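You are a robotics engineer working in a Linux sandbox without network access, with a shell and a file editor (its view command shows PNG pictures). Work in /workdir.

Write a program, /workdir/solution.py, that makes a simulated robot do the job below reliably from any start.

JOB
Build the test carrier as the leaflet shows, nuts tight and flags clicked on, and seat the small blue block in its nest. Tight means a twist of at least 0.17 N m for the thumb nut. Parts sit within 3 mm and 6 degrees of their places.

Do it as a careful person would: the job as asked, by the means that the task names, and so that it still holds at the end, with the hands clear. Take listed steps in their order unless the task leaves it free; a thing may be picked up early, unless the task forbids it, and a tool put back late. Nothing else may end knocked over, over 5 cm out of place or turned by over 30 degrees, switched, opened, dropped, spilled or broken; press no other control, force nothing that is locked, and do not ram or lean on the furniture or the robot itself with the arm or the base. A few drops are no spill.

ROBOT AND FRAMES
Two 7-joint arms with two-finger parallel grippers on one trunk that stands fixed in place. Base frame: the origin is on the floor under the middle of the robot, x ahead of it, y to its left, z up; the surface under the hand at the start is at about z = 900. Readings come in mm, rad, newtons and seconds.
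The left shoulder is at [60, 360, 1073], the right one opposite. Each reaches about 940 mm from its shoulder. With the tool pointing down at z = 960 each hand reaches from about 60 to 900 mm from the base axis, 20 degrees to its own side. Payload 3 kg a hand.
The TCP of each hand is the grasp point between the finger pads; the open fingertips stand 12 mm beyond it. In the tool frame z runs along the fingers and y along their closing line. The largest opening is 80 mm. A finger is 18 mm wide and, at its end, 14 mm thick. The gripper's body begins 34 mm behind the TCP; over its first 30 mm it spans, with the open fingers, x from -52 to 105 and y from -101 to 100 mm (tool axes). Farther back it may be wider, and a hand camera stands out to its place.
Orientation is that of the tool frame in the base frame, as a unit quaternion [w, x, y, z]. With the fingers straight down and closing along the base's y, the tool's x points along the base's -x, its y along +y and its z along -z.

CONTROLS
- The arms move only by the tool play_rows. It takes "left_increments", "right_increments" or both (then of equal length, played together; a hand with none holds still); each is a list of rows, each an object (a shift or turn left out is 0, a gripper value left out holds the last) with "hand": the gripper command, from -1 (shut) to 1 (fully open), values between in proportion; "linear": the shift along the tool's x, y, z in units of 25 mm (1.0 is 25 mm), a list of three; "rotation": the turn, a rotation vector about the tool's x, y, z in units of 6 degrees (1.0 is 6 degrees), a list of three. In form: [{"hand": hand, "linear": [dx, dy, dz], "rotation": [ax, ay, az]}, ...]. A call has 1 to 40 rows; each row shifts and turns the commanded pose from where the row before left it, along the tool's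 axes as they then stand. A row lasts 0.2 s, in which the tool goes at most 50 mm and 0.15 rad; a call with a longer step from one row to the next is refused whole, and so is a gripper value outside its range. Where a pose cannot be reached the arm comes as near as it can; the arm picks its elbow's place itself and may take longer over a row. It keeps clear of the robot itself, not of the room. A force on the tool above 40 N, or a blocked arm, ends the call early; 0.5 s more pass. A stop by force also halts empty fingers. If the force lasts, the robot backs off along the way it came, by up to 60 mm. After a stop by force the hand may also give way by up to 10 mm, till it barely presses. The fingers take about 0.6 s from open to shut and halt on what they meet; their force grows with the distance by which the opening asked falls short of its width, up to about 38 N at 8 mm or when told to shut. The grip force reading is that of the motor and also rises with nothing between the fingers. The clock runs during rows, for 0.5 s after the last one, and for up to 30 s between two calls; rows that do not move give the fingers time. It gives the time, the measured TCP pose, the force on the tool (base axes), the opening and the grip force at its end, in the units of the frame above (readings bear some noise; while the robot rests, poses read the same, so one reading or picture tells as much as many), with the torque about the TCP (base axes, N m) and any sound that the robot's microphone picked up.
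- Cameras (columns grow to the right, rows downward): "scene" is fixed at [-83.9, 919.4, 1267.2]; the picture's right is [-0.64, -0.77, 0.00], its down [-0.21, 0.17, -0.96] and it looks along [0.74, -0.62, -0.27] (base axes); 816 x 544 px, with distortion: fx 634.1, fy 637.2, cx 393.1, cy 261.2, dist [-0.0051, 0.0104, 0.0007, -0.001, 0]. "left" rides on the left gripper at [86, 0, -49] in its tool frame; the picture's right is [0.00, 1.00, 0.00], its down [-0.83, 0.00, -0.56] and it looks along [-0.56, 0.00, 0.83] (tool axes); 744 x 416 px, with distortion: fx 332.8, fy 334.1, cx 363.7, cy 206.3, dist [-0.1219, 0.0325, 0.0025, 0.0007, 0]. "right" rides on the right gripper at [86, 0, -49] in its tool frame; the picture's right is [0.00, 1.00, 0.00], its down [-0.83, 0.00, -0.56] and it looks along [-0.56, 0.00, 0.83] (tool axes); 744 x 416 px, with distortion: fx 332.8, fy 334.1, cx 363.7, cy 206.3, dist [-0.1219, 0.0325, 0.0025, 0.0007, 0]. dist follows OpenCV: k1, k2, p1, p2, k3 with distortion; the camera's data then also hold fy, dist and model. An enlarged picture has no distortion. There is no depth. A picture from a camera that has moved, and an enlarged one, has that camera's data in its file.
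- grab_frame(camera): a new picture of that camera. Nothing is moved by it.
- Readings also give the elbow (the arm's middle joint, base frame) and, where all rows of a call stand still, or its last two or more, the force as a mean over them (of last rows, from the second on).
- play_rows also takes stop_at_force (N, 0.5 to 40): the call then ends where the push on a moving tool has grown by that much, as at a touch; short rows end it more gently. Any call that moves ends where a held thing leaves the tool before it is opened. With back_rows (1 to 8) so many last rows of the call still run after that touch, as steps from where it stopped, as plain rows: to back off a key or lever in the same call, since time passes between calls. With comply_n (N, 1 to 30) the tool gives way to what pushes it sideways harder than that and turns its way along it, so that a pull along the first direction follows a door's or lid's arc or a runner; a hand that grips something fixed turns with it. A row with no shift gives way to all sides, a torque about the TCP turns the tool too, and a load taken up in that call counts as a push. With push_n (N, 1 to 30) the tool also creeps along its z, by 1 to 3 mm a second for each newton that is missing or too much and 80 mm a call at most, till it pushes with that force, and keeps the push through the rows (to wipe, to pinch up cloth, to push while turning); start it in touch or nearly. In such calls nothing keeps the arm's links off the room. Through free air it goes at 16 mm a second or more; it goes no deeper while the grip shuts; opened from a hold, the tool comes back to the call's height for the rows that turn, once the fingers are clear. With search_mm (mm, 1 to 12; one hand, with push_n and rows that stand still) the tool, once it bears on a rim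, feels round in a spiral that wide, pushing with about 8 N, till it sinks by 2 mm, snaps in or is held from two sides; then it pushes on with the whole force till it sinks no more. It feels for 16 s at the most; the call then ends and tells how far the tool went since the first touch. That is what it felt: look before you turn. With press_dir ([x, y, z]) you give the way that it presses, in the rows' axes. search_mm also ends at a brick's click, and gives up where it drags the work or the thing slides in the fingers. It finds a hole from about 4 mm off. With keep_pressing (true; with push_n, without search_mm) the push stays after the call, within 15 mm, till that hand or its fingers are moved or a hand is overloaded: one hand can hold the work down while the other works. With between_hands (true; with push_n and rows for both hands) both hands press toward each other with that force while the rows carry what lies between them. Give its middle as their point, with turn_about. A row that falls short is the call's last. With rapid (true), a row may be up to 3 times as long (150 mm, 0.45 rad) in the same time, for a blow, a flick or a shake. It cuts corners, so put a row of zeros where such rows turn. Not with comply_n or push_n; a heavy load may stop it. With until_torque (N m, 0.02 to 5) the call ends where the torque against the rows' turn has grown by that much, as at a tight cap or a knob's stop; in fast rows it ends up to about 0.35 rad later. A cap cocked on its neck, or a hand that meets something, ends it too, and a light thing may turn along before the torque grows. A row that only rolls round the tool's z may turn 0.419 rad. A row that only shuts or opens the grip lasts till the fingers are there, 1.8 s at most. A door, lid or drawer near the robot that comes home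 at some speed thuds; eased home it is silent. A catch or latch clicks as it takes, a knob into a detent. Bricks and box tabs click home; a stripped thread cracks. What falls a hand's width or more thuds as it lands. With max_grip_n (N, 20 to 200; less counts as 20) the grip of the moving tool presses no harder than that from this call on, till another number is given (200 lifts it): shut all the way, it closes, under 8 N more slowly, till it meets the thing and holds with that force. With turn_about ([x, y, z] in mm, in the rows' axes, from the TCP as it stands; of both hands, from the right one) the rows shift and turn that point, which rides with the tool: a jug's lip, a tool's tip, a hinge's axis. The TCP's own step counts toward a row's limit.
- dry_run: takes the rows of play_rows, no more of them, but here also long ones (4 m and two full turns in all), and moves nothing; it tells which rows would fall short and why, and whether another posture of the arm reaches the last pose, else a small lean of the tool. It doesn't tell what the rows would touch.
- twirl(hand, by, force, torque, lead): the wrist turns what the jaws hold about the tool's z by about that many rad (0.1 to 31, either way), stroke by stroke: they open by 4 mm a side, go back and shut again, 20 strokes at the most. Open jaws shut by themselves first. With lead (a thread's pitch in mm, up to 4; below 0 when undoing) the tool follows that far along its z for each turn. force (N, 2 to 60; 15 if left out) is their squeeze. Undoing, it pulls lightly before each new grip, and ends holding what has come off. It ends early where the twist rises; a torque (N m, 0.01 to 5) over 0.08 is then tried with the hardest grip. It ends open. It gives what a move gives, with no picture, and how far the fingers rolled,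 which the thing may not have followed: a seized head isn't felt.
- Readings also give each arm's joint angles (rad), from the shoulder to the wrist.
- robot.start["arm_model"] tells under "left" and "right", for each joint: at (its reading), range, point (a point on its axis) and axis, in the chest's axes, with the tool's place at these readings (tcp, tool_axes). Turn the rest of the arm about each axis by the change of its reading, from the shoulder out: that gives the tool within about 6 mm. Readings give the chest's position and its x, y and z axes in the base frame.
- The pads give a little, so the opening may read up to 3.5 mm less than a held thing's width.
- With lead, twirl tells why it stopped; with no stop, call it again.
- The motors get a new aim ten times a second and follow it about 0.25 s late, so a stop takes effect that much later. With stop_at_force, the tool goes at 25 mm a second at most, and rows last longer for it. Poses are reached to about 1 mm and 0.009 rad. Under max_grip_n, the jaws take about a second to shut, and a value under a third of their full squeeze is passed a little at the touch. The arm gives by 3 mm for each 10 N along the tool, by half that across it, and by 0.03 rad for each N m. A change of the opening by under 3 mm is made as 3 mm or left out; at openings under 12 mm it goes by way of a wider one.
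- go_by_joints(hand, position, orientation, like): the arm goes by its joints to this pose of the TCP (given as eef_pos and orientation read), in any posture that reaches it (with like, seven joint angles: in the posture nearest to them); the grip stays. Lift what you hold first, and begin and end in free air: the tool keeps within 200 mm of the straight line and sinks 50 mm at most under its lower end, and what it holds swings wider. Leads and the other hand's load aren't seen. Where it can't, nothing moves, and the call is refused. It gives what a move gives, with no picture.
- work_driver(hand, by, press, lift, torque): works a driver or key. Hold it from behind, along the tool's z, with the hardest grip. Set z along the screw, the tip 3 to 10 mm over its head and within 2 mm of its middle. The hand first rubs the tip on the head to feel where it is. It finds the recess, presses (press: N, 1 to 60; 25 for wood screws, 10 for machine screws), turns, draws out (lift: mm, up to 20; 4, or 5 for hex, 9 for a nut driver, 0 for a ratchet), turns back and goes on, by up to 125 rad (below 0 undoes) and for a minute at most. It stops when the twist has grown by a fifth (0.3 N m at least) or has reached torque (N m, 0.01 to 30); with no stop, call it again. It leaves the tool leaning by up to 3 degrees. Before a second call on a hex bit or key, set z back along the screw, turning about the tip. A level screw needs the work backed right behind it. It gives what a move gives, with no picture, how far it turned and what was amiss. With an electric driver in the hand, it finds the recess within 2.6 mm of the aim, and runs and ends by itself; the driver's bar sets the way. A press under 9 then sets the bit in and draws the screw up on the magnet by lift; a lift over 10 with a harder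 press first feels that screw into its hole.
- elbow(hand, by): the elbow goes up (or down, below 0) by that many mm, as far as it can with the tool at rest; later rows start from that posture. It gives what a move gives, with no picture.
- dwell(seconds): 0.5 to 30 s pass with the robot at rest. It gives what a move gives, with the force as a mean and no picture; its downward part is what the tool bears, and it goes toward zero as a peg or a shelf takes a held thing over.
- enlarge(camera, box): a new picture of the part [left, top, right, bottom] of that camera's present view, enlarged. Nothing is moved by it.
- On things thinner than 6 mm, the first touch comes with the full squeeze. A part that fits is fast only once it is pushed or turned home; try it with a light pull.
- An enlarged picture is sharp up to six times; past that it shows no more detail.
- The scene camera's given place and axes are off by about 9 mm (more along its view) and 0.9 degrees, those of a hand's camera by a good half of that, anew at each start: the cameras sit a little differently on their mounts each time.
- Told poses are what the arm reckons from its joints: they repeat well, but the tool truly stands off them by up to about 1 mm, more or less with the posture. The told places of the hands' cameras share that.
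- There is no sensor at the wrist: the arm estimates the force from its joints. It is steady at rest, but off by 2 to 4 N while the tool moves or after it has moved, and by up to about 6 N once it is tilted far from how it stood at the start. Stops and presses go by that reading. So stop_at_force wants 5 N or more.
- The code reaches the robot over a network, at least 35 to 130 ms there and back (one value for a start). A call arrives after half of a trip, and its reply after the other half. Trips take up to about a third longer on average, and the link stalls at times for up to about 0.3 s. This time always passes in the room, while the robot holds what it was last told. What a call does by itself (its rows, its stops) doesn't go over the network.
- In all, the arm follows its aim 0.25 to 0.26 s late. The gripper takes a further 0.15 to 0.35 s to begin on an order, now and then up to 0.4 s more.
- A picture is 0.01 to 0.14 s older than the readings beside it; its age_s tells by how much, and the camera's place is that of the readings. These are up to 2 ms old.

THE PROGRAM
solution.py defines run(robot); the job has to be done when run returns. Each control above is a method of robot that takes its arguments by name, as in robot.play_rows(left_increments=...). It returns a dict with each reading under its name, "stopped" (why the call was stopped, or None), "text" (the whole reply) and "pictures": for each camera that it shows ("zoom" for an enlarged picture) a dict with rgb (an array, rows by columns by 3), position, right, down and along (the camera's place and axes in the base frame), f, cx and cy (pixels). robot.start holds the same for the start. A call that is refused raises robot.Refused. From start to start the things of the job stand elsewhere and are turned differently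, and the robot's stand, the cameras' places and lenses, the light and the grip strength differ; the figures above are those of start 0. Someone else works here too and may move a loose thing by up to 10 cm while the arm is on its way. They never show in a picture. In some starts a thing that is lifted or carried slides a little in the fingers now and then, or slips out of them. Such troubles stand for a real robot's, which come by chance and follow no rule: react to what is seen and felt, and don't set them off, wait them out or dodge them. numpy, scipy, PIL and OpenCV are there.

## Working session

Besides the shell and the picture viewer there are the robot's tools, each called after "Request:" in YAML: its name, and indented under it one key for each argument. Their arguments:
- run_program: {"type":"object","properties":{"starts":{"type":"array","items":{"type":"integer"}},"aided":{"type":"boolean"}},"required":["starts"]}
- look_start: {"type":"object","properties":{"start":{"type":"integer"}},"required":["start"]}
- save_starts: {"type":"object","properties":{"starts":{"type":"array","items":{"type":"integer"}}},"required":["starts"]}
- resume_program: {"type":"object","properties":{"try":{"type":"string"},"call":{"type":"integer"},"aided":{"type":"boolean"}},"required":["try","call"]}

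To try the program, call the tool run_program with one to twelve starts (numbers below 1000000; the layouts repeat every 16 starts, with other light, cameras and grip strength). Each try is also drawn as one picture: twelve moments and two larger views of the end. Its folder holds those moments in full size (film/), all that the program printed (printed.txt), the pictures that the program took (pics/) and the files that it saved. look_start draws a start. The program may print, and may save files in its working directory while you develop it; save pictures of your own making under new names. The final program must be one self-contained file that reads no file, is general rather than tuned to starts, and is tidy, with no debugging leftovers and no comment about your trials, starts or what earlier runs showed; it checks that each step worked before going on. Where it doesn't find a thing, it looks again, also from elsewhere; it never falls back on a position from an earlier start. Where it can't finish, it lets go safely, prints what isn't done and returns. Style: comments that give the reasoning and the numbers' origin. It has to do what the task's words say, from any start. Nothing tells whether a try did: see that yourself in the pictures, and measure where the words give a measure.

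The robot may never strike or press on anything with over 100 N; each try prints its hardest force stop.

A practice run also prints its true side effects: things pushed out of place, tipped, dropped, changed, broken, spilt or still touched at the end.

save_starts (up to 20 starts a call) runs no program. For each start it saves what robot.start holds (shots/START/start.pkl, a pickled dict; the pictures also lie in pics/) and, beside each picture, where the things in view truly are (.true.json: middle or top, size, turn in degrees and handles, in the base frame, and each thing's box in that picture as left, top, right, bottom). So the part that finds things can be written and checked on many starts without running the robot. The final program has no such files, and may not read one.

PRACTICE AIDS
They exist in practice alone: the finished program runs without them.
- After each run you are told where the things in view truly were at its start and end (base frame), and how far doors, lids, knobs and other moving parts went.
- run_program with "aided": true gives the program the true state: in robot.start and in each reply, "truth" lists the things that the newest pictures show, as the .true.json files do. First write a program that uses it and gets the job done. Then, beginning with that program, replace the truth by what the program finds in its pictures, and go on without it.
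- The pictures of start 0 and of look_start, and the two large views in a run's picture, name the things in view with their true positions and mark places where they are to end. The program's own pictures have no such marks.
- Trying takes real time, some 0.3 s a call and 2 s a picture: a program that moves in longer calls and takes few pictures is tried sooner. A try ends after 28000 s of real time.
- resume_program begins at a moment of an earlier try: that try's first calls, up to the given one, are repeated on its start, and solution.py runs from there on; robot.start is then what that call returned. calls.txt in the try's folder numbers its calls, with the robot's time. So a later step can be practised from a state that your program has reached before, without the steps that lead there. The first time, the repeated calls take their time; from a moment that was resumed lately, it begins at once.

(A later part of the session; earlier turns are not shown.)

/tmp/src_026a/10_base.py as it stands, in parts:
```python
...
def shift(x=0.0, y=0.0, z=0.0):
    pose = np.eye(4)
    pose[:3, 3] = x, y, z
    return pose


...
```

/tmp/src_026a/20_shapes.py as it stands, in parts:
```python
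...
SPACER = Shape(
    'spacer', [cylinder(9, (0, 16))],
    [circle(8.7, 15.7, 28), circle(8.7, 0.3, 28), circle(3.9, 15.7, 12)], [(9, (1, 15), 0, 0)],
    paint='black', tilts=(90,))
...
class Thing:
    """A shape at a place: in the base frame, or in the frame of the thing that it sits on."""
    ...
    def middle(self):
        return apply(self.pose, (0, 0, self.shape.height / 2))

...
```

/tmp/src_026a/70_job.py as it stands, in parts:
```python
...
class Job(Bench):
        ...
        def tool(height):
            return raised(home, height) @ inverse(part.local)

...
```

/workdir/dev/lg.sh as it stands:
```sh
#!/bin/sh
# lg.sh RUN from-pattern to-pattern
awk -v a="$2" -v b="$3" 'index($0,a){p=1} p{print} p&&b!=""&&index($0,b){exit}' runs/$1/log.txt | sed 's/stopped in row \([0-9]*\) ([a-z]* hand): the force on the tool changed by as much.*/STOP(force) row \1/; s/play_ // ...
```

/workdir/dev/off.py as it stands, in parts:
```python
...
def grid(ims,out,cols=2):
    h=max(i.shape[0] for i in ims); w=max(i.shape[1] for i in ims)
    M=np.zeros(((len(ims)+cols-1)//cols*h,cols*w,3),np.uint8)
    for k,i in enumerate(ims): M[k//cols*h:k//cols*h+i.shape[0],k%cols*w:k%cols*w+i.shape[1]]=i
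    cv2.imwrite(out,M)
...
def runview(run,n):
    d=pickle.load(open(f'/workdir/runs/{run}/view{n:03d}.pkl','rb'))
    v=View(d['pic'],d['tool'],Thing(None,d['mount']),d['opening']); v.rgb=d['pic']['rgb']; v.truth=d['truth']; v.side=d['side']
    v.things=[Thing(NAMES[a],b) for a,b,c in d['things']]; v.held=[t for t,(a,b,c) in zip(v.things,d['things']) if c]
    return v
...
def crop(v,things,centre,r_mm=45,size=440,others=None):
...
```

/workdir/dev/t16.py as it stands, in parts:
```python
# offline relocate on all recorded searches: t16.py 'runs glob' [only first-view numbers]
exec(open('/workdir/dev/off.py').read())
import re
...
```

Request:
run_program:
  starts: [74,75,76,77,86,84,85,87,78,79,82,70]
  aided: true

```text
start 74: the program ran to its end; ended at 644 s after 268 calls; force stops 0; side effects: none; picture: runs/026_start74/film.png
truly, at the start (base frame, mm): belt jig middle [672.0, 73.0, 935.0], turned 86.0 degrees; belt bracket middle [560.0, 248.0, 915.0], turned -27.0 degrees; carrier puck middle [574.0, -92.0, 912.0], turned 78.0 degrees; spacer middle [730.0, 183.0, 908.0], turned 86.0 degrees; washer middle [562.0, 168.0, 914.0], turned -93.0 degrees; spacer middle [845.0, 72.0, 908.0], turned 154.0 degrees; washer middle [559.0, 114.0, 914.0], turned -93.0 degrees; small block middle [769.0, 38.0, 922.0], turned -11.0 degrees; thumb nut middle [642.0, -204.0, 913.0], turned 8.0 degrees; sensor flag middle [720.0, -37.0, 913.0], turned -110.0 degrees; thumb nut middle [672.0, -48.0, 913.0], turned -14.0 degrees; sensor flag middle [552.0, 56.0, 913.0], turned -61.0 degrees; carrier leaflet middle [629.0, 528.0, 1033.0], turned -90.0 degrees; parts rest middle [560.0, 248.0, 906.0], turned -27.0 degrees; parts rest middle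 [560.0, 141.0, 906.0], turned -3.0 degrees; spirit measure middle [810.0, 380.0, 944.0], turned -90.0 degrees
truly, at the end (base frame, mm): belt jig middle [672.0, 73.0, 935.0], turned 86.0 degrees; belt bracket middle [559.0, -349.0, 902.0], turned 116.0 degrees; carrier puck middle [640.0, -70.0, 912.0], turned 109.0 degrees; spacer middle [661.0, 190.0, 908.0], turned 50.0 degrees; washer middle [562.0, 168.0, 914.0], turned -93.0 degrees; spacer middle [845.0, 72.0, 908.0], turned 154.0 degrees; washer middle [600.0, 168.0, 901.0], turned -158.0 degrees; small block middle [820.0, -131.0, 922.0], turned -83.0 degrees; thumb nut middle [642.0, -204.0, 913.0], turned 8.0 degrees; sensor flag middle [740.0, -70.0, 913.0], turned -117.0 degrees; thumb nut middle [559.0, -211.0, 913.0], turned -115.0 degrees; sensor flag middle [552.0, 56.0, 913.0], turned -61.0 degrees; carrier leaflet middle [629.0, 528.0, 1033.0], turned -90.0 degrees
truly, parts that move: sugar syrup pump slides from 0 (shut) to 13 (open) mm: -0 at the start, -0 to -0 on the way, -0 at the end; main switch turns from 0 (shut) to 90 (open) degrees: 0 at the start, 0 to 0 on the way, 0 at the end
Setback: the block has not come along.
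Setback: the thumb nut has not come along.
Setback: the bracket has not come along.
Setback: the spacer has not come along.
Setback: the puck has not come along.
Setback: the washer has not come along.
Setback: the flag has not come along.

start 75: the program ran to its end; ended at 615 s after 264 calls; force stops 0; side effects: none; picture: runs/026_start75/film.png
truly, at the start (base frame, mm): belt jig middle [531.0, 176.0, 935.0], turned -91.0 degrees; belt bracket middle [579.0, 306.0, 915.0], turned -30.0 degrees; carrier puck middle [705.0, 51.0, 912.0], turned -64.0 degrees; spacer middle [425.0, 27.0, 908.0], turned 140.0 degrees; washer middle [433.0, 142.0, 914.0], turned -88.0 degrees; spacer middle [569.0, 3.0, 908.0], turned 10.0 degrees; washer middle [435.0, 88.0, 914.0], turned -88.0 degrees; small block middle [485.0, 4.0, 922.0], turned -96.0 degrees; thumb nut middle [702.0, -143.0, 913.0], turned -99.0 degrees; sensor flag middle [621.0, 146.0, 913.0], turned 51.0 degrees; thumb nut middle [604.0, -103.0, 913.0], turned 71.0 degrees; sensor flag middle [435.0, -113.0, 913.0], turned -54.0 degrees; parts rest middle [579.0, 306.0, 906.0], turned -30.0 degrees; carrier leaflet middle [524.0, 604.0, 1033.0], turned -84.0 degrees; plastic cup middle [700.0, 320.0, 938.0], turned -90.0 degrees; spirit measure middle [710.0, 430.0, 944.0], turned -90.0 degrees
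truly, at the end (base frame, mm): belt jig middle [531.0, 176.0, 935.0], turned -91.0 degrees; belt bracket middle [658.0, -31.0, 902.0], turned -20.0 degrees; carrier puck middle [540.0, -70.0, 912.0], turned 16.0 degrees; spacer middle [582.0, -10.0, 908.0], turned 143.0 degrees; washer middle [425.0, 146.0, 908.0], turned -67.0 degrees; spacer middle [647.0, -77.0, 908.0], turned 26.0 degrees; washer middle [640.0, 51.0, 901.0], turned -74.0 degrees; small block middle [501.0, 29.0, 922.0], turned -78.0 degrees; thumb nut middle [702.0, -143.0, 913.0], turned -99.0 degrees; sensor flag middle [621.0, 146.0, 913.0], turned 51.0 degrees; thumb nut middle [523.0, -150.0, 913.0], turned 83.0 degrees; sensor flag middle [439.0, -251.0, 913.0], turned -68.0 degrees; carrier leaflet middle [524.0, 604.0, 1033.0], turned -84.0 degrees
truly, parts that move: sugar syrup pump slides from 0 (shut) to 13 (open) mm: -0 at the start, -0 to -0 on the way, -0 at the end; main switch turns from 0 (shut) to 90 (open) degrees: 0 at the start, 0 to 0 on the way, 0 at the end; first lane key slides from 0 (shut) to 5 (open) mm: -0 at the start, -0 to -0 on the way, -0 at the end
Setback: the spacer has not come along.
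Setback: a part has slipped out of the left hand.
Setback: the bracket has not come along.
Setback: the puck has not come along.
Setback: a part has slipped out of the left hand.
Setback: the flag has not come along.
Setback: the block has not come along.

start 76: the program ran to its end; ended at 1082 s after 420 calls; force stops 1, the hardest at 40 N; side effects: none; picture: runs/026_start76/film.png
truly, at the start (base frame, mm): belt jig middle [576.0, 80.0, 935.0], turned -93.0 degrees; belt bracket middle [545.0, 222.0, 915.0], turned -29.0 degrees; carrier puck middle [748.0, -36.0, 912.0], turned -15.0 degrees; spacer middle [663.0, 121.0, 908.0], turned 82.0 degrees; washer middle [481.0, 150.0, 914.0], turned -89.0 degrees; spacer middle [464.0, -34.0, 908.0], turned -176.0 degrees; washer middle [482.0, 96.0, 914.0], turned -89.0 degrees; small block middle [573.0, -164.0, 922.0], turned -74.0 degrees; thumb nut middle [685.0, -255.0, 913.0], turned -179.0 degrees; sensor flag middle [602.0, -105.0, 913.0], turned 118.0 degrees; thumb nut middle [820.0, -207.0, 913.0], turned 21.0 degrees; sensor flag middle [623.0, -39.0, 913.0], turned 67.0 degrees; parts rest middle [545.0, 222.0, 906.0], turned -29.0 degrees; parts rest middle [482.0, 123.0, 906.0], turned 1.0 degrees; plastic cup middle [750.0, 220.0, 938.0], turned -90.0 degrees; spirit measure middle [760.0, 330.0, 944.0], turned -90.0 degrees
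truly, at the end (base frame, mm): belt jig middle [576.0, 80.0, 935.0], turned -93.0 degrees; belt bracket middle [541.0, 212.0, 914.0], turned -28.0 degrees; carrier puck middle [680.0, -69.0, 912.0], turned 76.0 degrees; spacer middle [541.0, -71.0, 908.0], turned 19.0 degrees; washer middle [481.0, 150.0, 914.0], turned -89.0 degrees; spacer middle [464.0, -34.0, 908.0], turned -176.0 degrees; washer middle [163.0, 21.0, 47.0], turned 125.0 degrees; small block middle [599.0, -309.0, 922.0], turned -92.0 degrees; thumb nut middle [753.0, -356.0, 890.0], turned 82.0 degrees; sensor flag middle [602.0, -105.0, 913.0], turned 118.0 degrees; thumb nut middle [781.0, -149.0, 913.0], turned 20.0 degrees; sensor flag middle [719.0, -170.0, 913.0], turned -3.0 degrees; carrier leaflet middle [586.0, 516.0, 1033.0], turned -87.0 degrees
truly, parts that move: main switch turns from 0 (shut) to 90 (open) degrees: 0 at the start, 0 to 0 on the way, 0 at the end; sugar syrup pump slides from 0 (shut) to 13 (open) mm: -0 at the start, -0 to -0 on the way, -0 at the end; first lane key slides from 0 (shut) to 5 (open) mm: -0 at the start, -0 to -0 on the way, -0 at the end; first cup carrier slides from 0 (shut) to 395 (open) mm: 0 at the start, 0 to 0 on the way, 0 at the end; second lane key slides from 0 (shut) to 5 (open) mm: -0 at the start, -0 to -0 on the way, -0 at the end
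Setback: the spacer has not come along.
Setback: the bracket has not come along.
Setback: the left hand stopped 10 mm short (None).
Setback: the fingers closed to 5.0 mm on the bracket.
GAVE UP the bracket is nowhere to be seen
Setback: the flag has not come along.
solution.py:535: UserWarning: Gimbal lock detected. Setting third angle to zero since it is not possible to uniquely determine all angles.
  match = fit([(view, thing) for view in views], freedom, (reach, reach * 0.6, reach * 0.35), others)
solution.py:1999: UserWarning: Gimbal lock detected. Setting third angle to zero since it is not possible to uniquely determine all angles.
  if after: after(self,r,*a)
Setback: the puck has not come along.
Setback: the washer has not come along.
GAVE UP the washer is nowhere to be seen
Setback: the thumb nut has not come along.
Setback: the block has not come along.

start 77: the program ran to its end; ended at 898 s after 357 calls; force stops 0; side effects: none; picture: runs/026_start77/film.png
truly, at the start (base frame, mm): belt jig middle [551.0, 84.0, 935.0], turned 12.0 degrees; belt bracket middle [492.0, 197.0, 915.0], turned -14.0 degrees; carrier puck middle [506.0, -190.0, 912.0], turned 101.0 degrees; spacer middle [505.0, -37.0, 908.0], turned -165.0 degrees; washer middle [423.0, 75.0, 914.0], turned -103.0 degrees; spacer middle [709.0, -13.0, 908.0], turned 4.0 degrees; washer middle [412.0, 23.0, 914.0], turned -103.0 degrees; small block middle [802.0, 50.0, 922.0], turned 18.0 degrees; thumb nut middle [775.0, -248.0, 913.0], turned -105.0 degrees; sensor flag middle [763.0, -57.0, 913.0], turned -167.0 degrees; thumb nut middle [631.0, -129.0, 913.0], turned 0.0 degrees; sensor flag middle [408.0, -151.0, 913.0], turned -37.0 degrees; parts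 rest middle [492.0, 197.0, 906.0], turned -14.0 degrees; parts rest middle [418.0, 49.0, 906.0], turned -13.0 degrees; plastic cup middle [700.0, 220.0, 938.0], turned -90.0 degrees; plastic cup middle [710.0, 100.0, 938.0], turned -90.0 degrees
truly, at the end (base frame, mm): 
truly, parts that move: sugar syrup pump slides from 0 (shut) to 13 (open) mm: -0 at the start, -0 to -0 on the way, -0 at the end; main switch turns from 0 (shut) to 90 (open) degrees: 0 at the start, 0 to 0 on the way, 0 at the end
Setback: the thumb nut has not come along.
Setback: the washer has not come along.
Setback: the block has not come along.
Setback: the spacer has not come along.
Setback: the spacer is not where it was.
Setback: the spacer is not where it was.
solution.py:535: UserWarning: Gimbal lock detected. Setting third angle to zero since it is not possible to uniquely determine all angles.
  match = fit([(view, thing) for view in views], freedom, (reach, reach * 0.6, reach * 0.35), others)
solution.py:1999: UserWarning: Gimbal lock detected. Setting third angle to zero since it is not possible to uniquely determine all angles.
  if after: after(self,r,*a)
Setback: the fingers closed to 4.7 mm on the spacer.
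Setback: there is no room to grasp the spacer.
Setback: there is no room to grasp the spacer.
Setback: there is no room to grasp the spacer.
GAVE UP the spacer could not be put in its place
Setback: the flag has not come along.
Setback: the puck has not come along.
Setback: the bracket has not come along.

start 86: the program ran to its end; ended at 126 s after 43 calls; force stops 0; side effects: none; picture: runs/026_start86/film.png
truly, at the start (base frame, mm): belt jig middle [594.0, 76.0, 935.0], turned -105.0 degrees; belt bracket middle [568.0, 214.0, 915.0], turned 0.0 degrees; carrier puck middle [586.0, -89.0, 912.0], turned -172.0 degrees; spacer middle [770.0, 27.0, 908.0], turned -23.0 degrees; washer middle [472.0, 62.0, 914.0], turned -100.0 degrees; spacer middle [492.0, -147.0, 908.0], turned 49.0 degrees; washer middle [462.0, 9.0, 914.0], turned -100.0 degrees; small block middle [808.0, -48.0, 922.0], turned -18.0 degrees; thumb nut middle [719.0, -72.0, 913.0], turned -36.0 degrees; sensor flag middle [463.0, -39.0, 913.0], turned -26.0 degrees; thumb nut middle [555.0, -247.0, 913.0], turned -99.0 degrees; sensor flag middle [671.0, -169.0, 913.0], turned -12.0 degrees; carrier leaflet middle [577.0, 464.0, 1033.0], turned -88.0 degrees; parts rest middle [568.0, 214.0, 906.0], turned 0.0 degrees; spirit measure middle [760.0, 330.0, 944.0], turned -90.0 degrees; plastic cup middle [750.0, 220.0, 938.0], turned -90.0 degrees
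truly, at the end (base frame, mm): belt jig middle [594.0, 76.0, 935.0], turned -105.0 degrees; belt bracket middle [558.0, 239.0, 902.0], turned 2.0 degrees; carrier puck middle [586.0, -89.0, 912.0], turned -172.0 degrees; spacer middle [770.0, 27.0, 908.0], turned -23.0 degrees; washer middle [472.0, 62.0, 914.0], turned -100.0 degrees; spacer middle [492.0, -147.0, 908.0], turned 49.0 degrees; washer middle [462.0, 9.0, 914.0], turned -100.0 degrees; small block middle [808.0, -48.0, 922.0], turned -18.0 degrees; thumb nut middle [719.0, -72.0, 913.0], turned -36.0 degrees; sensor flag middle [463.0, -39.0, 913.0], turned -26.0 degrees; thumb nut middle [555.0, -247.0, 913.0], turned -99.0 degrees; sensor flag middle [671.0, -169.0, 913.0], turned -12.0 degrees; carrier leaflet middle [577.0, 464.0, 1033.0], turned -88.0 degrees
truly, parts that move: main switch turns from 0 (shut) to 90 (open) degrees: 0 at the start, 0 to 0 on the way, 0 at the end
Setback: the bracket has not come along.
Setback: there is no room to grasp the bracket.
Setback: there is no room to grasp the bracket.
Setback: there is no room to grasp the bracket.
Setback: there is no room to grasp the bracket.
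Setback: there is no room to grasp the bracket.
Setback: there is no room to grasp the bracket.
Setback: there is no room to grasp the bracket.
Setback: there is no room to grasp the bracket.
Setback: there is no room to grasp the bracket.
Setback: there is no room to grasp the bracket.
Setback: there is no room to grasp the bracket.
Stopped: the bracket could not be put in its place. Not done: bracket, spacer, spacer, puck, washer, washer, thumb nut, thumb nut, flag, flag, block.

start 84: the program ran to its end; ended at 1001 s after 465 calls; force stops 0; side effects: none; picture: runs/026_start84/film.png
truly, at the start (base frame, mm): belt jig middle [604.0, 191.0, 935.0], turned -88.0 degrees; belt bracket middle [603.0, 311.0, 915.0], turned 13.0 degrees; carrier puck middle [797.0, 40.0, 912.0], turned -103.0 degrees; spacer middle [683.0, -1.0, 908.0], turned -111.0 degrees; washer middle [464.0, 113.0, 914.0], turned -79.0 degrees; spacer middle [472.0, 301.0, 908.0], turned 93.0 degrees; washer middle [475.0, 60.0, 914.0], turned -79.0 degrees; small block middle [580.0, -12.0, 922.0], turned 111.0 degrees; thumb nut middle [479.0, -100.0, 913.0], turned 154.0 degrees; sensor flag middle [583.0, 65.0, 913.0], turned -95.0 degrees; thumb nut middle [704.0, -163.0, 913.0], turned -127.0 degrees; sensor flag middle [611.0, -166.0, 913.0], turned 159.0 degrees; parts rest middle [603.0, 311.0, 906.0], turned 13.0 degrees; parts rest middle [470.0, 86.0, 906.0], turned 11.0 degrees; plastic cup middle [750.0, 320.0, 938.0], turned -90.0 degrees; plastic cup middle [760.0, 200.0, 938.0], turned -90.0 degrees
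truly, at the end (base frame, mm): belt jig middle [603.0, 191.0, 935.0], turned -88.0 degrees; belt bracket middle [603.0, 191.0, 926.0], turned 92.0 degrees; carrier puck middle [603.0, 191.0, 956.0], turned -88.0 degrees; spacer middle [605.0, 151.0, 937.0], turned -109.0 degrees; washer middle [601.0, 231.0, 955.0], turned 134.0 degrees; spacer middle [601.0, 230.0, 937.0], turned 83.0 degrees; washer middle [604.0, 151.0, 955.0], turned -102.0 degrees; small block middle [603.0, 191.0, 976.0], turned 2.0 degrees; thumb nut middle [601.0, 231.0, 970.0], turned 164.0 degrees; sensor flag middle [563.0, 190.0, 967.0], turned -137.0 degrees; thumb nut middle [604.0, 151.0, 970.0], turned -128.0 degrees; sensor flag middle [643.0, 193.0, 967.0], turned -147.0 degrees; carrier leaflet middle [590.0, 594.0, 1033.0], turned -85.0 degrees
truly, parts that move: main switch turns from 0 (shut) to 90 (open) degrees: 0 at the start, 0 to 0 on the way, 0 at the end; sugar syrup pump slides from 0 (shut) to 13 (open) mm: -0 at the start, -0 to -0 on the way, -0 at the end; first lane key slides from 0 (shut) to 5 (open) mm: -0 at the start, -0 to -0 on the way, -0 at the end; second lane key slides from 0 (shut) to 5 (open) mm: -0 at the start, -0 to -0 on the way, -0 at the end
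Setback: the spacer has moved.
Setback: the washer is not in its place.
Setback: there is less room at the washer than it seemed.
Setback: there is less room at the washer than it seemed.
Setback: the thumb nut has not come along.
The carrier is built, its nuts are tight, its flags clicked on, and the block is in its nest.

start 85: the program ran to its end; ended at 755 s after 387 calls; force stops 0; side effects: none; picture: runs/026_start85/film.png
truly, at the start (base frame, mm): belt jig middle [571.0, 53.0, 935.0], turned -96.0 degrees; belt bracket middle [630.0, 209.0, 915.0], turned 2.0 degrees; carrier puck middle [615.0, -105.0, 912.0], turned -90.0 degrees; spacer middle [531.0, 191.0, 908.0], turned -48.0 degrees; washer middle [465.0, 28.0, 914.0], turned -92.0 degrees; spacer middle [665.0, 134.0, 908.0], turned 9.0 degrees; washer middle [464.0, -26.0, 914.0], turned -92.0 degrees; small block middle [749.0, -37.0, 922.0], turned 94.0 degrees; thumb nut middle [641.0, -265.0, 913.0], turned -103.0 degrees; sensor flag middle [461.0, 176.0, 913.0], turned 83.0 degrees; thumb nut middle [476.0, -85.0, 913.0], turned -38.0 degrees; sensor flag middle [575.0, -259.0, 913.0], turned 49.0 degrees; carrier leaflet middle [571.0, 476.0, 1033.0], turned -83.0 degrees; spirit measure middle [760.0, 330.0, 944.0], turned -90.0 degrees; parts rest middle [630.0, 209.0, 906.0], turned 2.0 degrees; plastic cup middle [750.0, 220.0, 938.0], turned -90.0 degrees
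truly, at the end (base frame, mm): belt jig middle [571.0, 53.0, 935.0], turned -96.0 degrees; belt bracket middle [571.0, 53.0, 926.0], turned 84.0 degrees; carrier puck middle [571.0, 53.0, 956.0], turned -96.0 degrees; spacer middle [567.0, 13.0, 937.0], turned -54.0 degrees; spacer middle [575.0, 93.0, 937.0], turned 2.0 degrees; washer middle [567.0, 14.0, 955.0], turned -81.0 degrees; small block middle [572.0, 53.0, 976.0], turned 84.0 degrees; thumb nut middle [567.0, 13.0, 970.0], turned -96.0 degrees; sensor flag middle [531.0, 57.0, 967.0], turned 17.0 degrees; thumb nut middle [575.0, 93.0, 970.0], turned -49.0 degrees; sensor flag middle [611.0, 49.0, 967.0], turned 73.0 degrees; carrier leaflet middle [571.0, 476.0, 1033.0], turned -83.0 degrees
truly, parts that move: main switch turns from 0 (shut) to 90 (open) degrees: 0 at the start, 0 to 0 on the way, 0 at the end
The carrier is built, its nuts are tight, its flags clicked on, and the block is in its nest.

start 87: the program ran to its end; ended at 933 s after 467 calls; force stops 0; side effects: none; picture: runs/026_start87/film.png
truly, at the start (base frame, mm): belt jig middle [611.0, 164.0, 935.0], turned 170.0 degrees; belt bracket middle [605.0, 261.0, 915.0], turned -6.0 degrees; carrier puck middle [657.0, -97.0, 912.0], turned 68.0 degrees; spacer middle [546.0, -68.0, 908.0], turned 31.0 degrees; washer middle [482.0, 194.0, 914.0], turned -103.0 degrees; spacer middle [495.0, 85.0, 908.0], turned -135.0 degrees; washer middle [470.0, 142.0, 914.0], turned -103.0 degrees; small block middle [660.0, 57.0, 922.0], turned -111.0 degrees; thumb nut middle [646.0, -254.0, 913.0], turned 148.0 degrees; sensor flag middle [557.0, 25.0, 913.0], turned -21.0 degrees; thumb nut middle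 [532.0, -212.0, 913.0], turned 3.0 degrees; sensor flag middle [470.0, -219.0, 913.0], turned -80.0 degrees; parts rest middle [605.0, 261.0, 906.0], turned -6.0 degrees; parts rest middle [476.0, 168.0, 906.0], turned -13.0 degrees; carrier leaflet middle [570.0, 537.0, 1033.0], turned -83.0 degrees; plastic cup middle [750.0, 270.0, 938.0], turned -90.0 degrees
truly, at the end (base frame, mm): belt jig middle [610.0, 164.0, 935.0], turned 170.0 degrees; belt bracket middle [611.0, 163.0, 926.0], turned -10.0 degrees; carrier puck middle [610.0, 164.0, 956.0], turned 170.0 degrees; spacer middle [650.0, 157.0, 937.0], turned 36.0 degrees; washer middle [571.0, 170.0, 955.0], turned 20.0 degrees; spacer middle [571.0, 171.0, 937.0], turned -116.0 degrees; washer middle [650.0, 157.0, 955.0], turned 170.0 degrees; small block middle [609.0, 164.0, 976.0], turned 170.0 degrees; thumb nut middle [650.0, 157.0, 970.0], turned 119.0 degrees; sensor flag middle [603.0, 124.0, 967.0], turned 13.0 degrees; thumb nut middle [571.0, 170.0, 970.0], turned 16.0 degrees; sensor flag middle [617.0, 203.0, 967.0], turned -45.0 degrees; carrier leaflet middle [570.0, 537.0, 1033.0], turned -83.0 degrees
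truly, parts that move: main switch turns from 0 (shut) to 90 (open) degrees: 0 at the start, 0 to 0 on the way, 0 at the end; first lane key slides from 0 (shut) to 5 (open) mm: -0 at the start, -0 to -0 on the way, -0 at the end; second lane key slides from 0 (shut) to 5 (open) mm: -0 at the start, -0 to -0 on the way, -0 at the end
Setback: the spacer has moved.
Setback: the thumb nut has not come along.
The carrier is built, its nuts are tight, its flags clicked on, and the block is in its nest.

start 78: the program ran to its end; ended at 824 s after 414 calls; force stops 0; side effects: none; picture: runs/026_start78/film.png
truly, at the start (base frame, mm): belt jig middle [474.0, 139.0, 935.0], turned -100.0 degrees; belt bracket middle [416.0, 275.0, 915.0], turned -10.0 degrees; carrier puck middle [781.0, -11.0, 912.0], turned -72.0 degrees; spacer middle [399.0, 25.0, 908.0], turned 41.0 degrees; washer middle [366.0, 131.0, 914.0], turned -90.0 degrees; spacer middle [429.0, -34.0, 908.0], turned -37.0 degrees; washer middle [366.0, 77.0, 914.0], turned -90.0 degrees; small block middle [592.0, 107.0, 922.0], turned 100.0 degrees; thumb nut middle [406.0, -103.0, 913.0], turned 178.0 degrees; sensor flag middle [682.0, 86.0, 913.0], turned -46.0 degrees; thumb nut middle [516.0, -151.0, 913.0], turned 64.0 degrees; sensor flag middle [511.0, -217.0, 913.0], turned 43.0 degrees; plastic cup middle [650.0, 320.0, 938.0], turned -90.0 degrees; spirit measure middle [660.0, 430.0, 944.0], turned -90.0 degrees; plastic cup middle [660.0, 200.0, 938.0], turned -90.0 degrees; sugar syrup pump middle [872.0, 300.0, 1115.0], slid to -0.0 (shut 0.0, open 13.0)
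truly, at the end (base frame, mm): belt jig middle [475.0, 139.0, 935.0], turned -101.0 degrees; belt bracket middle [475.0, 139.0, 926.0], turned -101.0 degrees; carrier puck middle [475.0, 139.0, 956.0], turned -101.0 degrees; spacer middle [482.0, 178.0, 937.0], turned 67.0 degrees; washer middle [482.0, 178.0, 955.0], turned -72.0 degrees; small block middle [475.0, 139.0, 976.0], turned 169.0 degrees; thumb nut middle [482.0, 178.0, 970.0], turned -174.0 degrees; sensor flag middle [435.0, 146.0, 967.0], turned -116.0 degrees; thumb nut middle [467.0, 100.0, 970.0], turned 64.0 degrees; sensor flag middle [514.0, 131.0, 967.0], turned 65.0 degrees; carrier leaflet middle [467.0, 558.0, 1033.0], turned -84.0 degrees; parts rest middle [416.0, 275.0, 906.0], turned -10.0 degrees
truly, parts that move: sugar syrup pump slides from 0 (shut) to 13 (open) mm: -0 at the start, -0 to -0 on the way, -0 at the end; main switch turns from 0 (shut) to 90 (open) degrees: 0 at the start, 0 to 0 on the way, 0 at the end
Setback: the spacer has moved.
The carrier is built, its nuts are tight, its flags clicked on, and the block is in its nest.

start 79: the program ran to its end; ended at 867 s after 422 calls; force stops 0; side effects: none; picture: runs/026_start79/film.png
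truly, at the start (base frame, mm): belt jig middle [623.0, 32.0, 935.0], turned -100.0 degrees; belt bracket middle [561.0, 160.0, 915.0], turned -14.0 degrees; carrier puck middle [706.0, -183.0, 912.0], turned -153.0 degrees; spacer middle [867.0, -71.0, 908.0], turned -64.0 degrees; washer middle [527.0, 31.0, 914.0], turned -106.0 degrees; spacer middle [547.0, -78.0, 908.0], turned -4.0 degrees; washer middle [513.0, -21.0, 914.0], turned -106.0 degrees; small block middle [769.0, -61.0, 922.0], turned 68.0 degrees; thumb nut middle [501.0, -179.0, 913.0], turned -165.0 degrees; sensor flag middle [732.0, 87.0, 913.0], turned 70.0 degrees; thumb nut middle [572.0, -144.0, 913.0], turned 106.0 degrees; sensor flag middle [605.0, -309.0, 913.0], turned 57.0 degrees; parts rest middle [520.0, 5.0, 906.0], turned -16.0 degrees; carrier leaflet middle [624.0, 427.0, 1033.0], turned -87.0 degrees; parts rest middle [561.0, 160.0, 906.0], turned -14.0 degrees; plastic cup middle [800.0, 170.0, 938.0], turned -90.0 degrees
truly, at the end (base frame, mm): belt jig middle [623.0, 31.0, 935.0], turned -100.0 degrees; belt bracket middle [623.0, 32.0, 926.0], turned -100.0 degrees; carrier puck middle [623.0, 32.0, 956.0], turned -100.0 degrees; spacer middle [616.0, -8.0, 937.0], turned -65.0 degrees; washer middle [629.0, 71.0, 955.0], turned -84.0 degrees; spacer middle [630.0, 71.0, 937.0], turned 8.0 degrees; washer middle [616.0, -9.0, 955.0], turned -100.0 degrees; small block middle [623.0, 32.0, 976.0], turned 80.0 degrees; thumb nut middle [616.0, -8.0, 970.0], turned -153.0 degrees; sensor flag middle [584.0, 39.0, 967.0], turned -120.0 degrees; thumb nut middle [630.0, 71.0, 970.0], turned 109.0 degrees; sensor flag middle [663.0, 25.0, 967.0], turned 90.0 degrees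; carrier leaflet middle [624.0, 427.0, 1033.0], turned -87.0 degrees
truly, parts that move: main switch turns from 0 (shut) to 90 (open) degrees: 0 at the start, 0 to 0 on the way, 0 at the end; sugar syrup pump slides from 0 (shut) to 13 (open) mm: -0 at the start, -0 to -0 on the way, -0 at the end; first lane key slides from 0 (shut) to 5 (open) mm: -0 at the start, -0 to -0 on the way, -0 at the end; second lane key slides from 0 (shut) to 5 (open) mm: -0 at the start, -0 to -0 on the way, -0 at the end
Setback: the thumb nut has moved.
Setback: a part has slipped out of the left hand.
The carrier is built, its nuts are tight, its flags clicked on, and the block is in its nest.

start 82: the program ran to its end; ended at 220 s after 109 calls; force stops 0; side effects: none; picture: runs/026_start82/film.png
truly, at the start (base frame, mm): belt jig middle [534.0, 51.0, 935.0], turned -101.0 degrees; belt bracket middle [519.0, 207.0, 915.0], turned -5.0 degrees; carrier puck middle [538.0, -135.0, 912.0], turned -106.0 degrees; spacer middle [692.0, -91.0, 908.0], turned -170.0 degrees; washer middle [413.0, 126.0, 914.0], turned -91.0 degrees; spacer middle [644.0, 109.0, 908.0], turned 165.0 degrees; washer middle [412.0, 72.0, 914.0], turned -91.0 degrees; small block middle [757.0, -160.0, 922.0], turned -89.0 degrees; thumb nut middle [660.0, -198.0, 913.0], turned -75.0 degrees; sensor flag middle [445.0, -56.0, 913.0], turned -154.0 degrees; thumb nut middle [470.0, -241.0, 913.0], turned 55.0 degrees; sensor flag middle [528.0, -257.0, 913.0], turned 106.0 degrees; parts rest middle [519.0, 207.0, 906.0], turned -5.0 degrees; plastic cup middle [700.0, 220.0, 938.0], turned -90.0 degrees; spirit measure middle [710.0, 330.0, 944.0], turned -90.0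 degrees; carrier leaflet middle [539.0, 501.0, 1033.0], turned -86.0 degrees
truly, at the end (base frame, mm): belt jig middle [534.0, 51.0, 935.0], turned -101.0 degrees; belt bracket middle [534.0, 51.0, 926.0], turned -101.0 degrees; carrier puck middle [538.0, -135.0, 912.0], turned -106.0 degrees; spacer middle [692.0, -91.0, 908.0], turned -170.0 degrees; washer middle [413.0, 126.0, 914.0], turned -91.0 degrees; spacer middle [639.0, -27.0, 908.0], turned -168.0 degrees; washer middle [412.0, 72.0, 914.0], turned -91.0 degrees; small block middle [757.0, -160.0, 922.0], turned -89.0 degrees; thumb nut middle [660.0, -198.0, 913.0], turned -75.0 degrees; sensor flag middle [445.0, -56.0, 913.0], turned -154.0 degrees; thumb nut middle [470.0, -241.0, 913.0], turned 55.0 degrees; sensor flag middle [528.0, -257.0, 913.0], turned 106.0 degrees; plastic cup middle [710.0, 100.0, 938.0], turned -90.0 degrees; parts rest middle [412.0, 99.0, 906.0], turned -1.0 degrees; carrier leaflet middle [539.0, 501.0, 1033.0], turned -86.0 degrees; parts rest middle [519.0, 207.0, 906.0], turned -5.0 degrees
truly, parts that move: sugar syrup pump slides from 0 (shut) to 13 (open) mm: -0 at the start, -0 to -0 on the way, -0 at the end; main switch turns from 0 (shut) to 90 (open) degrees: 0 at the start, 0 to 0 on the way, 0 at the end
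Setback: the spacer does not go on.
Setback: the spacer does not go on.
Setback: the spacer is not where it was.
Setback: the right hand stopped 92 mm short (None).
Setback: the right hand stopped 91 mm short (None).
Setback: the right hand stopped 90 mm short (None).
Setback: the right hand stopped 89 mm short (None).
Setback: the right hand stopped 89 mm short (None).
Setback: the right hand stopped 88 mm short (None).
Setback: the right hand stopped 87 mm short (None).
Setback: the right hand stopped 86 mm short (None).
Stopped: the spacer could not be put in its place. Not done: spacer, spacer, puck, washer, washer, thumb nut, thumb nut, flag, flag, block.
The hand is not clear of the work: the right hand stopped 530 mm short (None).

start 70: the program ran to its end; ended at 760 s after 386 calls; force stops 0; side effects: none; picture: runs/026_start70/film.png
truly, at the start (base frame, mm): belt jig middle [594.0, 76.0, 935.0], turned -105.0 degrees; belt bracket middle [568.0, 214.0, 915.0], turned 0.0 degrees; carrier puck middle [586.0, -89.0, 912.0], turned -172.0 degrees; spacer middle [770.0, 27.0, 908.0], turned -23.0 degrees; washer middle [472.0, 62.0, 914.0], turned -100.0 degrees; spacer middle [492.0, -147.0, 908.0], turned 49.0 degrees; washer middle [462.0, 9.0, 914.0], turned -100.0 degrees; small block middle [808.0, -48.0, 922.0], turned -18.0 degrees; thumb nut middle [719.0, -72.0, 913.0], turned -36.0 degrees; sensor flag middle [463.0, -39.0, 913.0], turned -26.0 degrees; thumb nut middle [555.0, -247.0, 913.0], turned -99.0 degrees; sensor flag middle [671.0, -169.0, 913.0], turned -12.0 degrees; plastic cup middle [750.0, 220.0, 938.0], turned -90.0 degrees; carrier leaflet middle [577.0, 464.0, 1033.0], turned -88.0 degrees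; parts rest middle [568.0, 214.0, 906.0], turned 0.0 degrees; spirit measure middle [760.0, 330.0, 944.0], turned -90.0 degrees
truly, at the end (base frame, mm): belt jig middle [594.0, 76.0, 935.0], turned -105.0 degrees; belt bracket middle [594.0, 76.0, 926.0], turned 75.0 degrees; carrier puck middle [594.0, 76.0, 956.0], turned -105.0 degrees; spacer middle [604.0, 114.0, 937.0], turned -20.0 degrees; washer middle [605.0, 114.0, 955.0], turned -94.0 degrees; spacer middle [583.0, 37.0, 937.0], turned 63.0 degrees; washer middle [583.0, 37.0, 955.0], turned -104.0 degrees; small block middle [594.0, 76.0, 976.0], turned -105.0 degrees; thumb nut middle [604.0, 114.0, 970.0], turned -40.0 degrees; sensor flag middle [555.0, 87.0, 967.0], turned 65.0 degrees; thumb nut middle [583.0, 37.0, 970.0], turned -94.0 degrees; sensor flag middle [633.0, 66.0, 967.0], turned 17.0 degrees; carrier leaflet middle [577.0, 464.0, 1033.0], turned -88.0 degrees
truly, parts that move: main switch turns from 0 (shut) to 90 (open) degrees: 0 at the start, 0 to 0 on the way, 0 at the end; first lane key slides from 0 (shut) to 5 (open) mm: -0 at the start, -0 to -0 on the way, -0 at the end; sugar syrup pump slides from 0 (shut) to 13 (open) mm: -0 at the start, -0 to -0 on the way, -0 at the end
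The carrier is built, its nuts are tight, its flags clicked on, and the block is in its nest.
```

```bash
cd /workdir; W=190 dev/lg.sh 026_start82 "> pick spacer" "END" | cut -c1-190 | head -90
```

```text
> pick spacer [235 real, 22 cpu]
> choose_grasp spacer [235 real, 22 cpu]
 grasp right yaw 195 bends [0 0 24 0 4 0 0] room 11.3 cost 15.6
 #67 t147 r n19 hand33 [646.3 106.4 1020.6 111.3 24.1 -0. ] F [-1.1, 1.8, 0.3] w 32.8 J [0.2, 0.6, 0.6] sw 71 (4s) 
 #68 look 23 right
 recheck v23 jig 1.2; cup 0.6; cup 0.8; bracket rest 2.0; spacer 0.9; ERR [5.6 -1.3 0. ] yaw 0.0 tt 0
 #69 t148 r n3 hand33 [647.2 107. 1019.9 111.3 24.1 -0. ] F [-2.0, -0.4, -0.7] w 32.8 J [0.2, 0.6, 0.6] sw 71 (1s) 
 #70 t152 r n18 stop10 [647.1 107.1 936.3 111.3 24.1 -0. ] F [-1.6, 1.4, 0.8] w 32.8 J [0.3, 0.7, 0.5] sw 76 (3s) 
 #71 look 24 right
 fit v24 0.54 spacer [649.4 108. 900.1 -0. -0. 0. ] ERR [5.4 -1. 0.1] yaw -0.0 tt 0;
 #72 t154 r n3 [647.2 107.2 935.5 111.8 24.1 -0. ] F [-2.3, 1.5, 1.4] w 32.8 J [0.3, 0.7, 0.5] sw 77 (1s) 
 #73 t155 r n4 stop10 [647.2 107.7 919.5 111.7 24.1 -0. ] F [-0.1, 0.2, -0.9] w 32.8 J [0.3, 0.7, 0.5] sw 77 (1s) 
 #74 t156 r n1 hand0 [647.3 107.7 919.6 111.7 24.1 -0. ] F [-0.3, 0.3, -0.9] w 16.5 J [0.3, 0.7, 0.5] sw 77 (2s) 
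 #75 t161 r n22 stop15 [646.6 107.3 1020.1 111.7 24.1 -0. ] F [-1.4, 0.9, -1.2] w 16.5 J [0.2, 0.6, 0.6] sw 71 (8s) 
 #76 look 25 right
 hold v25 0.64 moved [-1.02 0.29 2.46 -4.27 -20.68 -0.97] [644.5 105.4 998.4 -2.2 18.6 -9.9] ERR [3. 0.6 -2.1] yaw -0.0 tt 0
> place spacer [262 real, 23 cpu]
 #77 t164 r n8 [536.8 92.2 1021.7 78.2 44.8 -5.5] F [0.5, 1.1, 0.4] w 16.5 J [0.5, 0.3, 0.4] sw 39 (3s) 
 #78 look 26 right
 fit v26 0.96 jig [534.2 52.2 900.6 79. -0. -0. ] ERR [0.2 1.2 1.1] yaw -0.0 tt 0; bracket [534.2 52.3 924.6 79.3 -0. -0. ] ERR [0.2 1.3 1.1] yaw 0.3 tt 0;
 hold v26 0.71 moved [-0.16 0.13 0.1 -3.24 -2.36 -2.86] [541.1 90.2 1000.3 -26.2 0.8 -4.9] ERR [3.5 -1.2 -1.7] yaw -0.0 tt 21
 #79 t167 r n7 [537.2 92. 997.8 73.4 46.3 -12.2] F [-1.4, 1.0, 2.0] w 16.5 J [0.5, 0.3, 0.4] sw 41 (4s) 
 #80 t168 r n3 [535.9 92.4 995.3 73.3 46.3 -12.2] F [0.0, -0.2, 1.5] w 16.5 J [0.5, 0.3, 0.4] sw 41 (1s) 
 #81 t170 r n5 stop6 [535.7 92.4 990.5 73.3 46.3 -12.2] F [-0.6, 0.8, 4.2] w 16.5 J [0.5, 0.3, 0.4] sw 42 (2s) 
 #82 t171 r n4 stop12 [535.2 92.3 990.1 73.4 47.2 -12.1] F [-2.7, 0.7, 2.1] w 16.5 J [0.5, 0.3, 0.4] sw 41 (2s) STOP(force) row 4
 #83 t173 r n7 stop15 [536.2 92.3 1020.3 73.4 46.6 -12.1] F [0.7, 0.3, -2.0] w 16.5 J [0.5, 0.3, 0.4] sw 37 (3s) 
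!!! Setback: the spacer does not go on.
> place spacer [281 real, 24 cpu]
 #84 t174 r n3 [536. 91.9 1021.4 73.5 46.6 -12.1] F [0.2, 1.6, -0.4] w 16.5 J [0.5, 0.2, 0.4] sw 37 (3s) 
 #85 look 27 right
 fit v27 0.96 jig [534.2 52.3 900.5 79. -0. -0. ] ERR [0.2 1.3 1. ] yaw -0.0 tt 0; bracket [534.3 52.4 924.5 79.4 -0. -0. ] ERR [0.3 1.4 1. ] yaw 0.4 tt 0;
 hold v27 0.62 moved [-0.1 0.11 0.15 -2.03 -1.28 -1.85] [540.9 90.5 1000. -26.2 0.3 -3. ] ERR [3.1 -2.1 -2. ] yaw -0.0 tt 25
 #86 t176 r n7 [535.9 91.8 998.1 71. 47.3 -16.2] F [0.6, 1.6, 0.6] w 16.5 J [0.5, 0.3, 0.3] sw 39 (3s) 
 #87 t178 r n3 [536. 91.7 995.6 70. 47.3 -16.9] F [-0.3, 0.6, 2.3] w 16.5 J [0.5, 0.3, 0.3] sw 39 (2s) 
 #88 t180 r n5 stop6 [535.9 91.8 990.8 70. 47.2 -17. ] F [-1.3, 1.2, 3.3] w 16.5 J [0.5, 0.3, 0.3] sw 40 (2s) STOP(force) row 5
 #89 t180 r n1 stop12 [536.2 91.8 993.4 70. 47.3 -16.9] F [-1.8, 1.3, 0.6] w 16.5 J [0.5, 0.3, 0.3] sw 40 (1s) 
> ease_past spacer [294 real, 24 cpu]
 #90 t186 r n24 [535.6 91.9 991.3 70.1 47.4 -16.8] F [0.5, 1.3, 0.0] w 16.5 J [0.5, 0.3, 0.3] sw 40 (8s) 
 #91 t191 r n24 [535.8 89.6 989.3 70.5 47.3 -16.4] F [-3.4, -4.7, 4.9] w 16.5 J [0.5, 0.3, 0.3] sw 40 (10s) 
 #92 t193 r n4 stop12 [536.6 88.6 983.9 70.4 47.3 -16. ] F [-2.3, -4.7, 3.2] w 16.5 J [0.5, 0.3, 0.3] sw 41 (2s) STOP(force) row 4
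 #93 t195 r n8 stop15 [536.4 91.3 1021.8 70.2 47.2 -16.4] F [-1.1, 1.7, -1.6] w 16.5 J [0.5, 0.2, 0.4] sw 36 (4s) 
!!! Setback: the spacer does not go on.
> set_aside spacer [318 real, 24 cpu]
 #94 t200 r n10 [636.4 -34.3 1020.1 138.3 47.6 -16.8] F [-0.6, -0.4, -0.9] w 16.5 J [-0.1, 0.5, 0.5] sw 113 (7s) 
 #95 t204 r n19 stop8 [637.5 -34. 926.3 138.3 47.6 -16.8] F [-1.1, -0.7, -2.0] w 16.5 J [-0.3, 0.8, 0.7] sw 165 (7s) 
 #96 t206 r n18 stop5 [637.8 -34.3 921.9 138.4 47.5 -16.7] F [-1.1, -0.3, 0.4] w 16.5 J [-0.4, 0.8, 0.8] sw 168 (2s) STOP(force) row 6
 #97 t207 r n1 hand27 [637.8 -34.3 921.9 138.4 47.5 -16.7] F [-1.4, -0.2, -0.3] w 26.6 J [-0.4, 0.8, 0.8] sw 168 (2s) 
 #98 t210 r n9 [637.3 -34.4 1021.4 138.4 47.5 -16.7] F [-1.4, -1.1, -0.9] w 26.6 J [-0.1, 0.5, 0.5] sw 109 (2s) 
> pick spacer [340 real, 26 cpu]
> choose_grasp spacer [340 real, 26 cpu]
 grasp right yaw 180 bends [0 0 0 0 0 0 0] room 10.5 cost 0.1
 #99 t211 r n10 hand33 [636.3 -33.8 1018.4 137. 37.5 -12.7] F [-2.3, -1.6, 0.7] w 32.5 J [0.1, 0.6, 0.4] sw 110 (1s) right hand out of reach, approached as far as the arm can: row 3 (row 3: 
 #100 look 28 right
 recheck v28 jig 0.4; cup 0.3; puck 0.0; spacer 2.6; spacer MISSING; ERR [1. -3. 0.] yaw 0.0 tt 0
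!!! Setback: the spacer is not where it was.
> relocate spacer [345 real, 27 cpu]
> search [345 real, 27 cpu]
 #101 t213 r n6 hand80 [635.6 -34. 1019. 137.2 37.5 -12.6] F [-2.9, -1.6, -0.1] w 80.1 J [0.1, 0.6, 0.4] sw 110 (1s) right hand out of reach, approached as far as the arm can: row 1 (row 1: 
!!! Setback: the right hand stopped 92 mm short (None).
> relocate spacer [346 real, 27 cpu]
> search [346 real, 27 cpu]
 #102 t214 r n6 hand80 [635.5 -33.9 1020.1 137.2 37.5 -12.6] F [-1.6, 0.8, -1.5] w 80.1 J [0.1, 0.6, 0.4] sw 109 (1s) right hand out of reach, approached as far as the arm can: row 1 (row 1:
!!! Setback: the right hand stopped 91 mm short (None).
> relocate spacer [346 real, 27 cpu]
> search [346 real, 27 cpu]
 #103 t214 r n6 hand80 [635. -32.7 1021.2 136.9 37.5 -12. ] F [-1.1, -0.3, -1.6] w 80.1 J [0.1, 0.5, 0.3] sw 108 (1s) right hand out of reach, approached as far as the arm can: row 1 (row 1:
!!! Setback: the right hand stopped 90 mm short (None).
> relocate spacer [347 real, 27 cpu]
> search [347 real, 27 cpu]
 #104 t215 r n6 hand80 [634. -33.4 1022.3 137. 37.5 -11.9] F [-0.8, 0.6, -1.1] w 80.1 J [0.1, 0.5, 0.3] sw 108 (1s) right hand out of reach, approached as far as the arm can: row 1 (row 1: j
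!!! Setback: the right hand stopped 89 mm short (None).
> relocate spacer [348 real, 27 cpu]
> search [348 real, 27 cpu]
 #105 t216 r n6 hand80 [634.1 -33.3 1022.4 136.4 37. -12. ] F [-0.1, 0.3, -2.2] w 80.1 J [0.2, 0.5, 0.3] sw 108 (1s) right hand out of reach, approached as far as the arm can: row 1 (row 1: 
!!! Setback: the right hand stopped 89 mm short (None).
> relocate spacer [348 real, 27 cpu]
> search [348 real, 27 cpu]
 #106 t217 r n6 hand80 [634.2 -33.5 1023.6 136.8 36.9 -11.4] F [-0.5, 0.3, -0.5] w 80.1 J [0.2, 0.5, 0.3] sw 108 (1s) right hand out of reach, approached as far as the arm can: row 1 (row 1:
!!! Setback: the right hand stopped 88 mm short (None).
> relocate spacer [349 real, 27 cpu]
> search [349 real, 27 cpu]
 #107 t218 r n6 hand80 [634. -33.6 1024.4 136.3 36.9 -11.4] F [-4.1, 1.9, 0.1] w 80.1 J [0.2, 0.5, 0.3] sw 107 (1s) right hand out of reach, approached as far as the arm can: row 1 (row 1: j
!!! Setback: the right hand stopped 87 mm short (None).
> relocate spacer [350 real, 27 cpu]
> search [350 real, 27 cpu]
 #108 t218 r n5 hand80 [632.6 -33. 1025.5 136.2 36.9 -11.4] F [-1.9, -0.5, -0.2] w 80.1 J [0.2, 0.5, 0.3] sw 106 (1s) right hand out of reach, approached as far as the arm can: row 1 (row 1:
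!!! Setback: the right hand stopped 86 mm short (None).
!!! Stopped: the spacer could not be put in its place. Not done: spacer, spacer, puck, washer, washer, thumb nut, thumb nut, flag, flag, block.
 #109 t220 r n40 hand80 [593.4 -97.2 1054.4 116.1 32.8 -9.8] F [-1.9, -0.3, -1.4] w 80.1 J [0.8, 0.3, -0.5] sw 102 (2s) right hand out of reach, approached as far as the arm can: row 6 (row 
!!! The hand is not clear of the work: the right hand stopped 530 mm short (None).
```

```bash
cd /workdir; export OMP_NUM_THREADS=1 OPENBLAS_NUM_THREADS=1; grep -E "^  #(99|109) " runs/026_start82/log.txt | cut -c130-500; grep "thing spacer" runs/026_start82/log.txt; cat > /tmp/v1.py <<'EOF'
exec(open('/workdir/dev/off.py').read())
run='026_start82'; ims=[]
for n in (23,24,25,26):
    v=runview(run,n); tr=[t for t in v.truth if t['name']=='spacer']; t=min(tr,key=lambda t:np.linalg.norm(np.subtract(t['centre'],v.tool[:3,3]))); sp=min([s for s in v.things if s.shape is SPACER],key=lambda s:np.linalg.norm(s.middle()-t['centre']))
    ims.append(crop(v,[],t['centre'],35,400)); 
for n in (23,24,25,26):
    v=runview(run,n); tr=[t for t in v.truth if t['name']=='spacer']; t=min(tr,key=lambda t:np.linalg.norm(np.subtract(t['centre'],v.tool[:3,3]))); sp=min([s for s in v.things if s.shape is SPACER],key=lambda s:np.linalg.norm(s.middle()-t['centre']))
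    ims.append(crop(v,[sp,Thing(SPACER,shift(*t['centre'])@shift(z=-8))],t['centre'],35,400)); 
grid(ims,'/tmp/a.png',4)
EOF
python /tmp/v1.py
```

```text
) right hand out of reach, approached as far as the arm can: row 3 (row 3: joint 5, 6 at its end (1 is at the shoulder); short by 2.0 mm and 0.105 rad)
(2s) right hand out of reach, approached as far as the arm can: row 6 (row 6: joint 5, 6 at its end (1 is at the shoulder); short by 16.0 mm and 0.087 rad)
    thing spacer [694.1 -93.5 900.    0. ]
    thing spacer [648.8 107.3 900.   -0. ]
```

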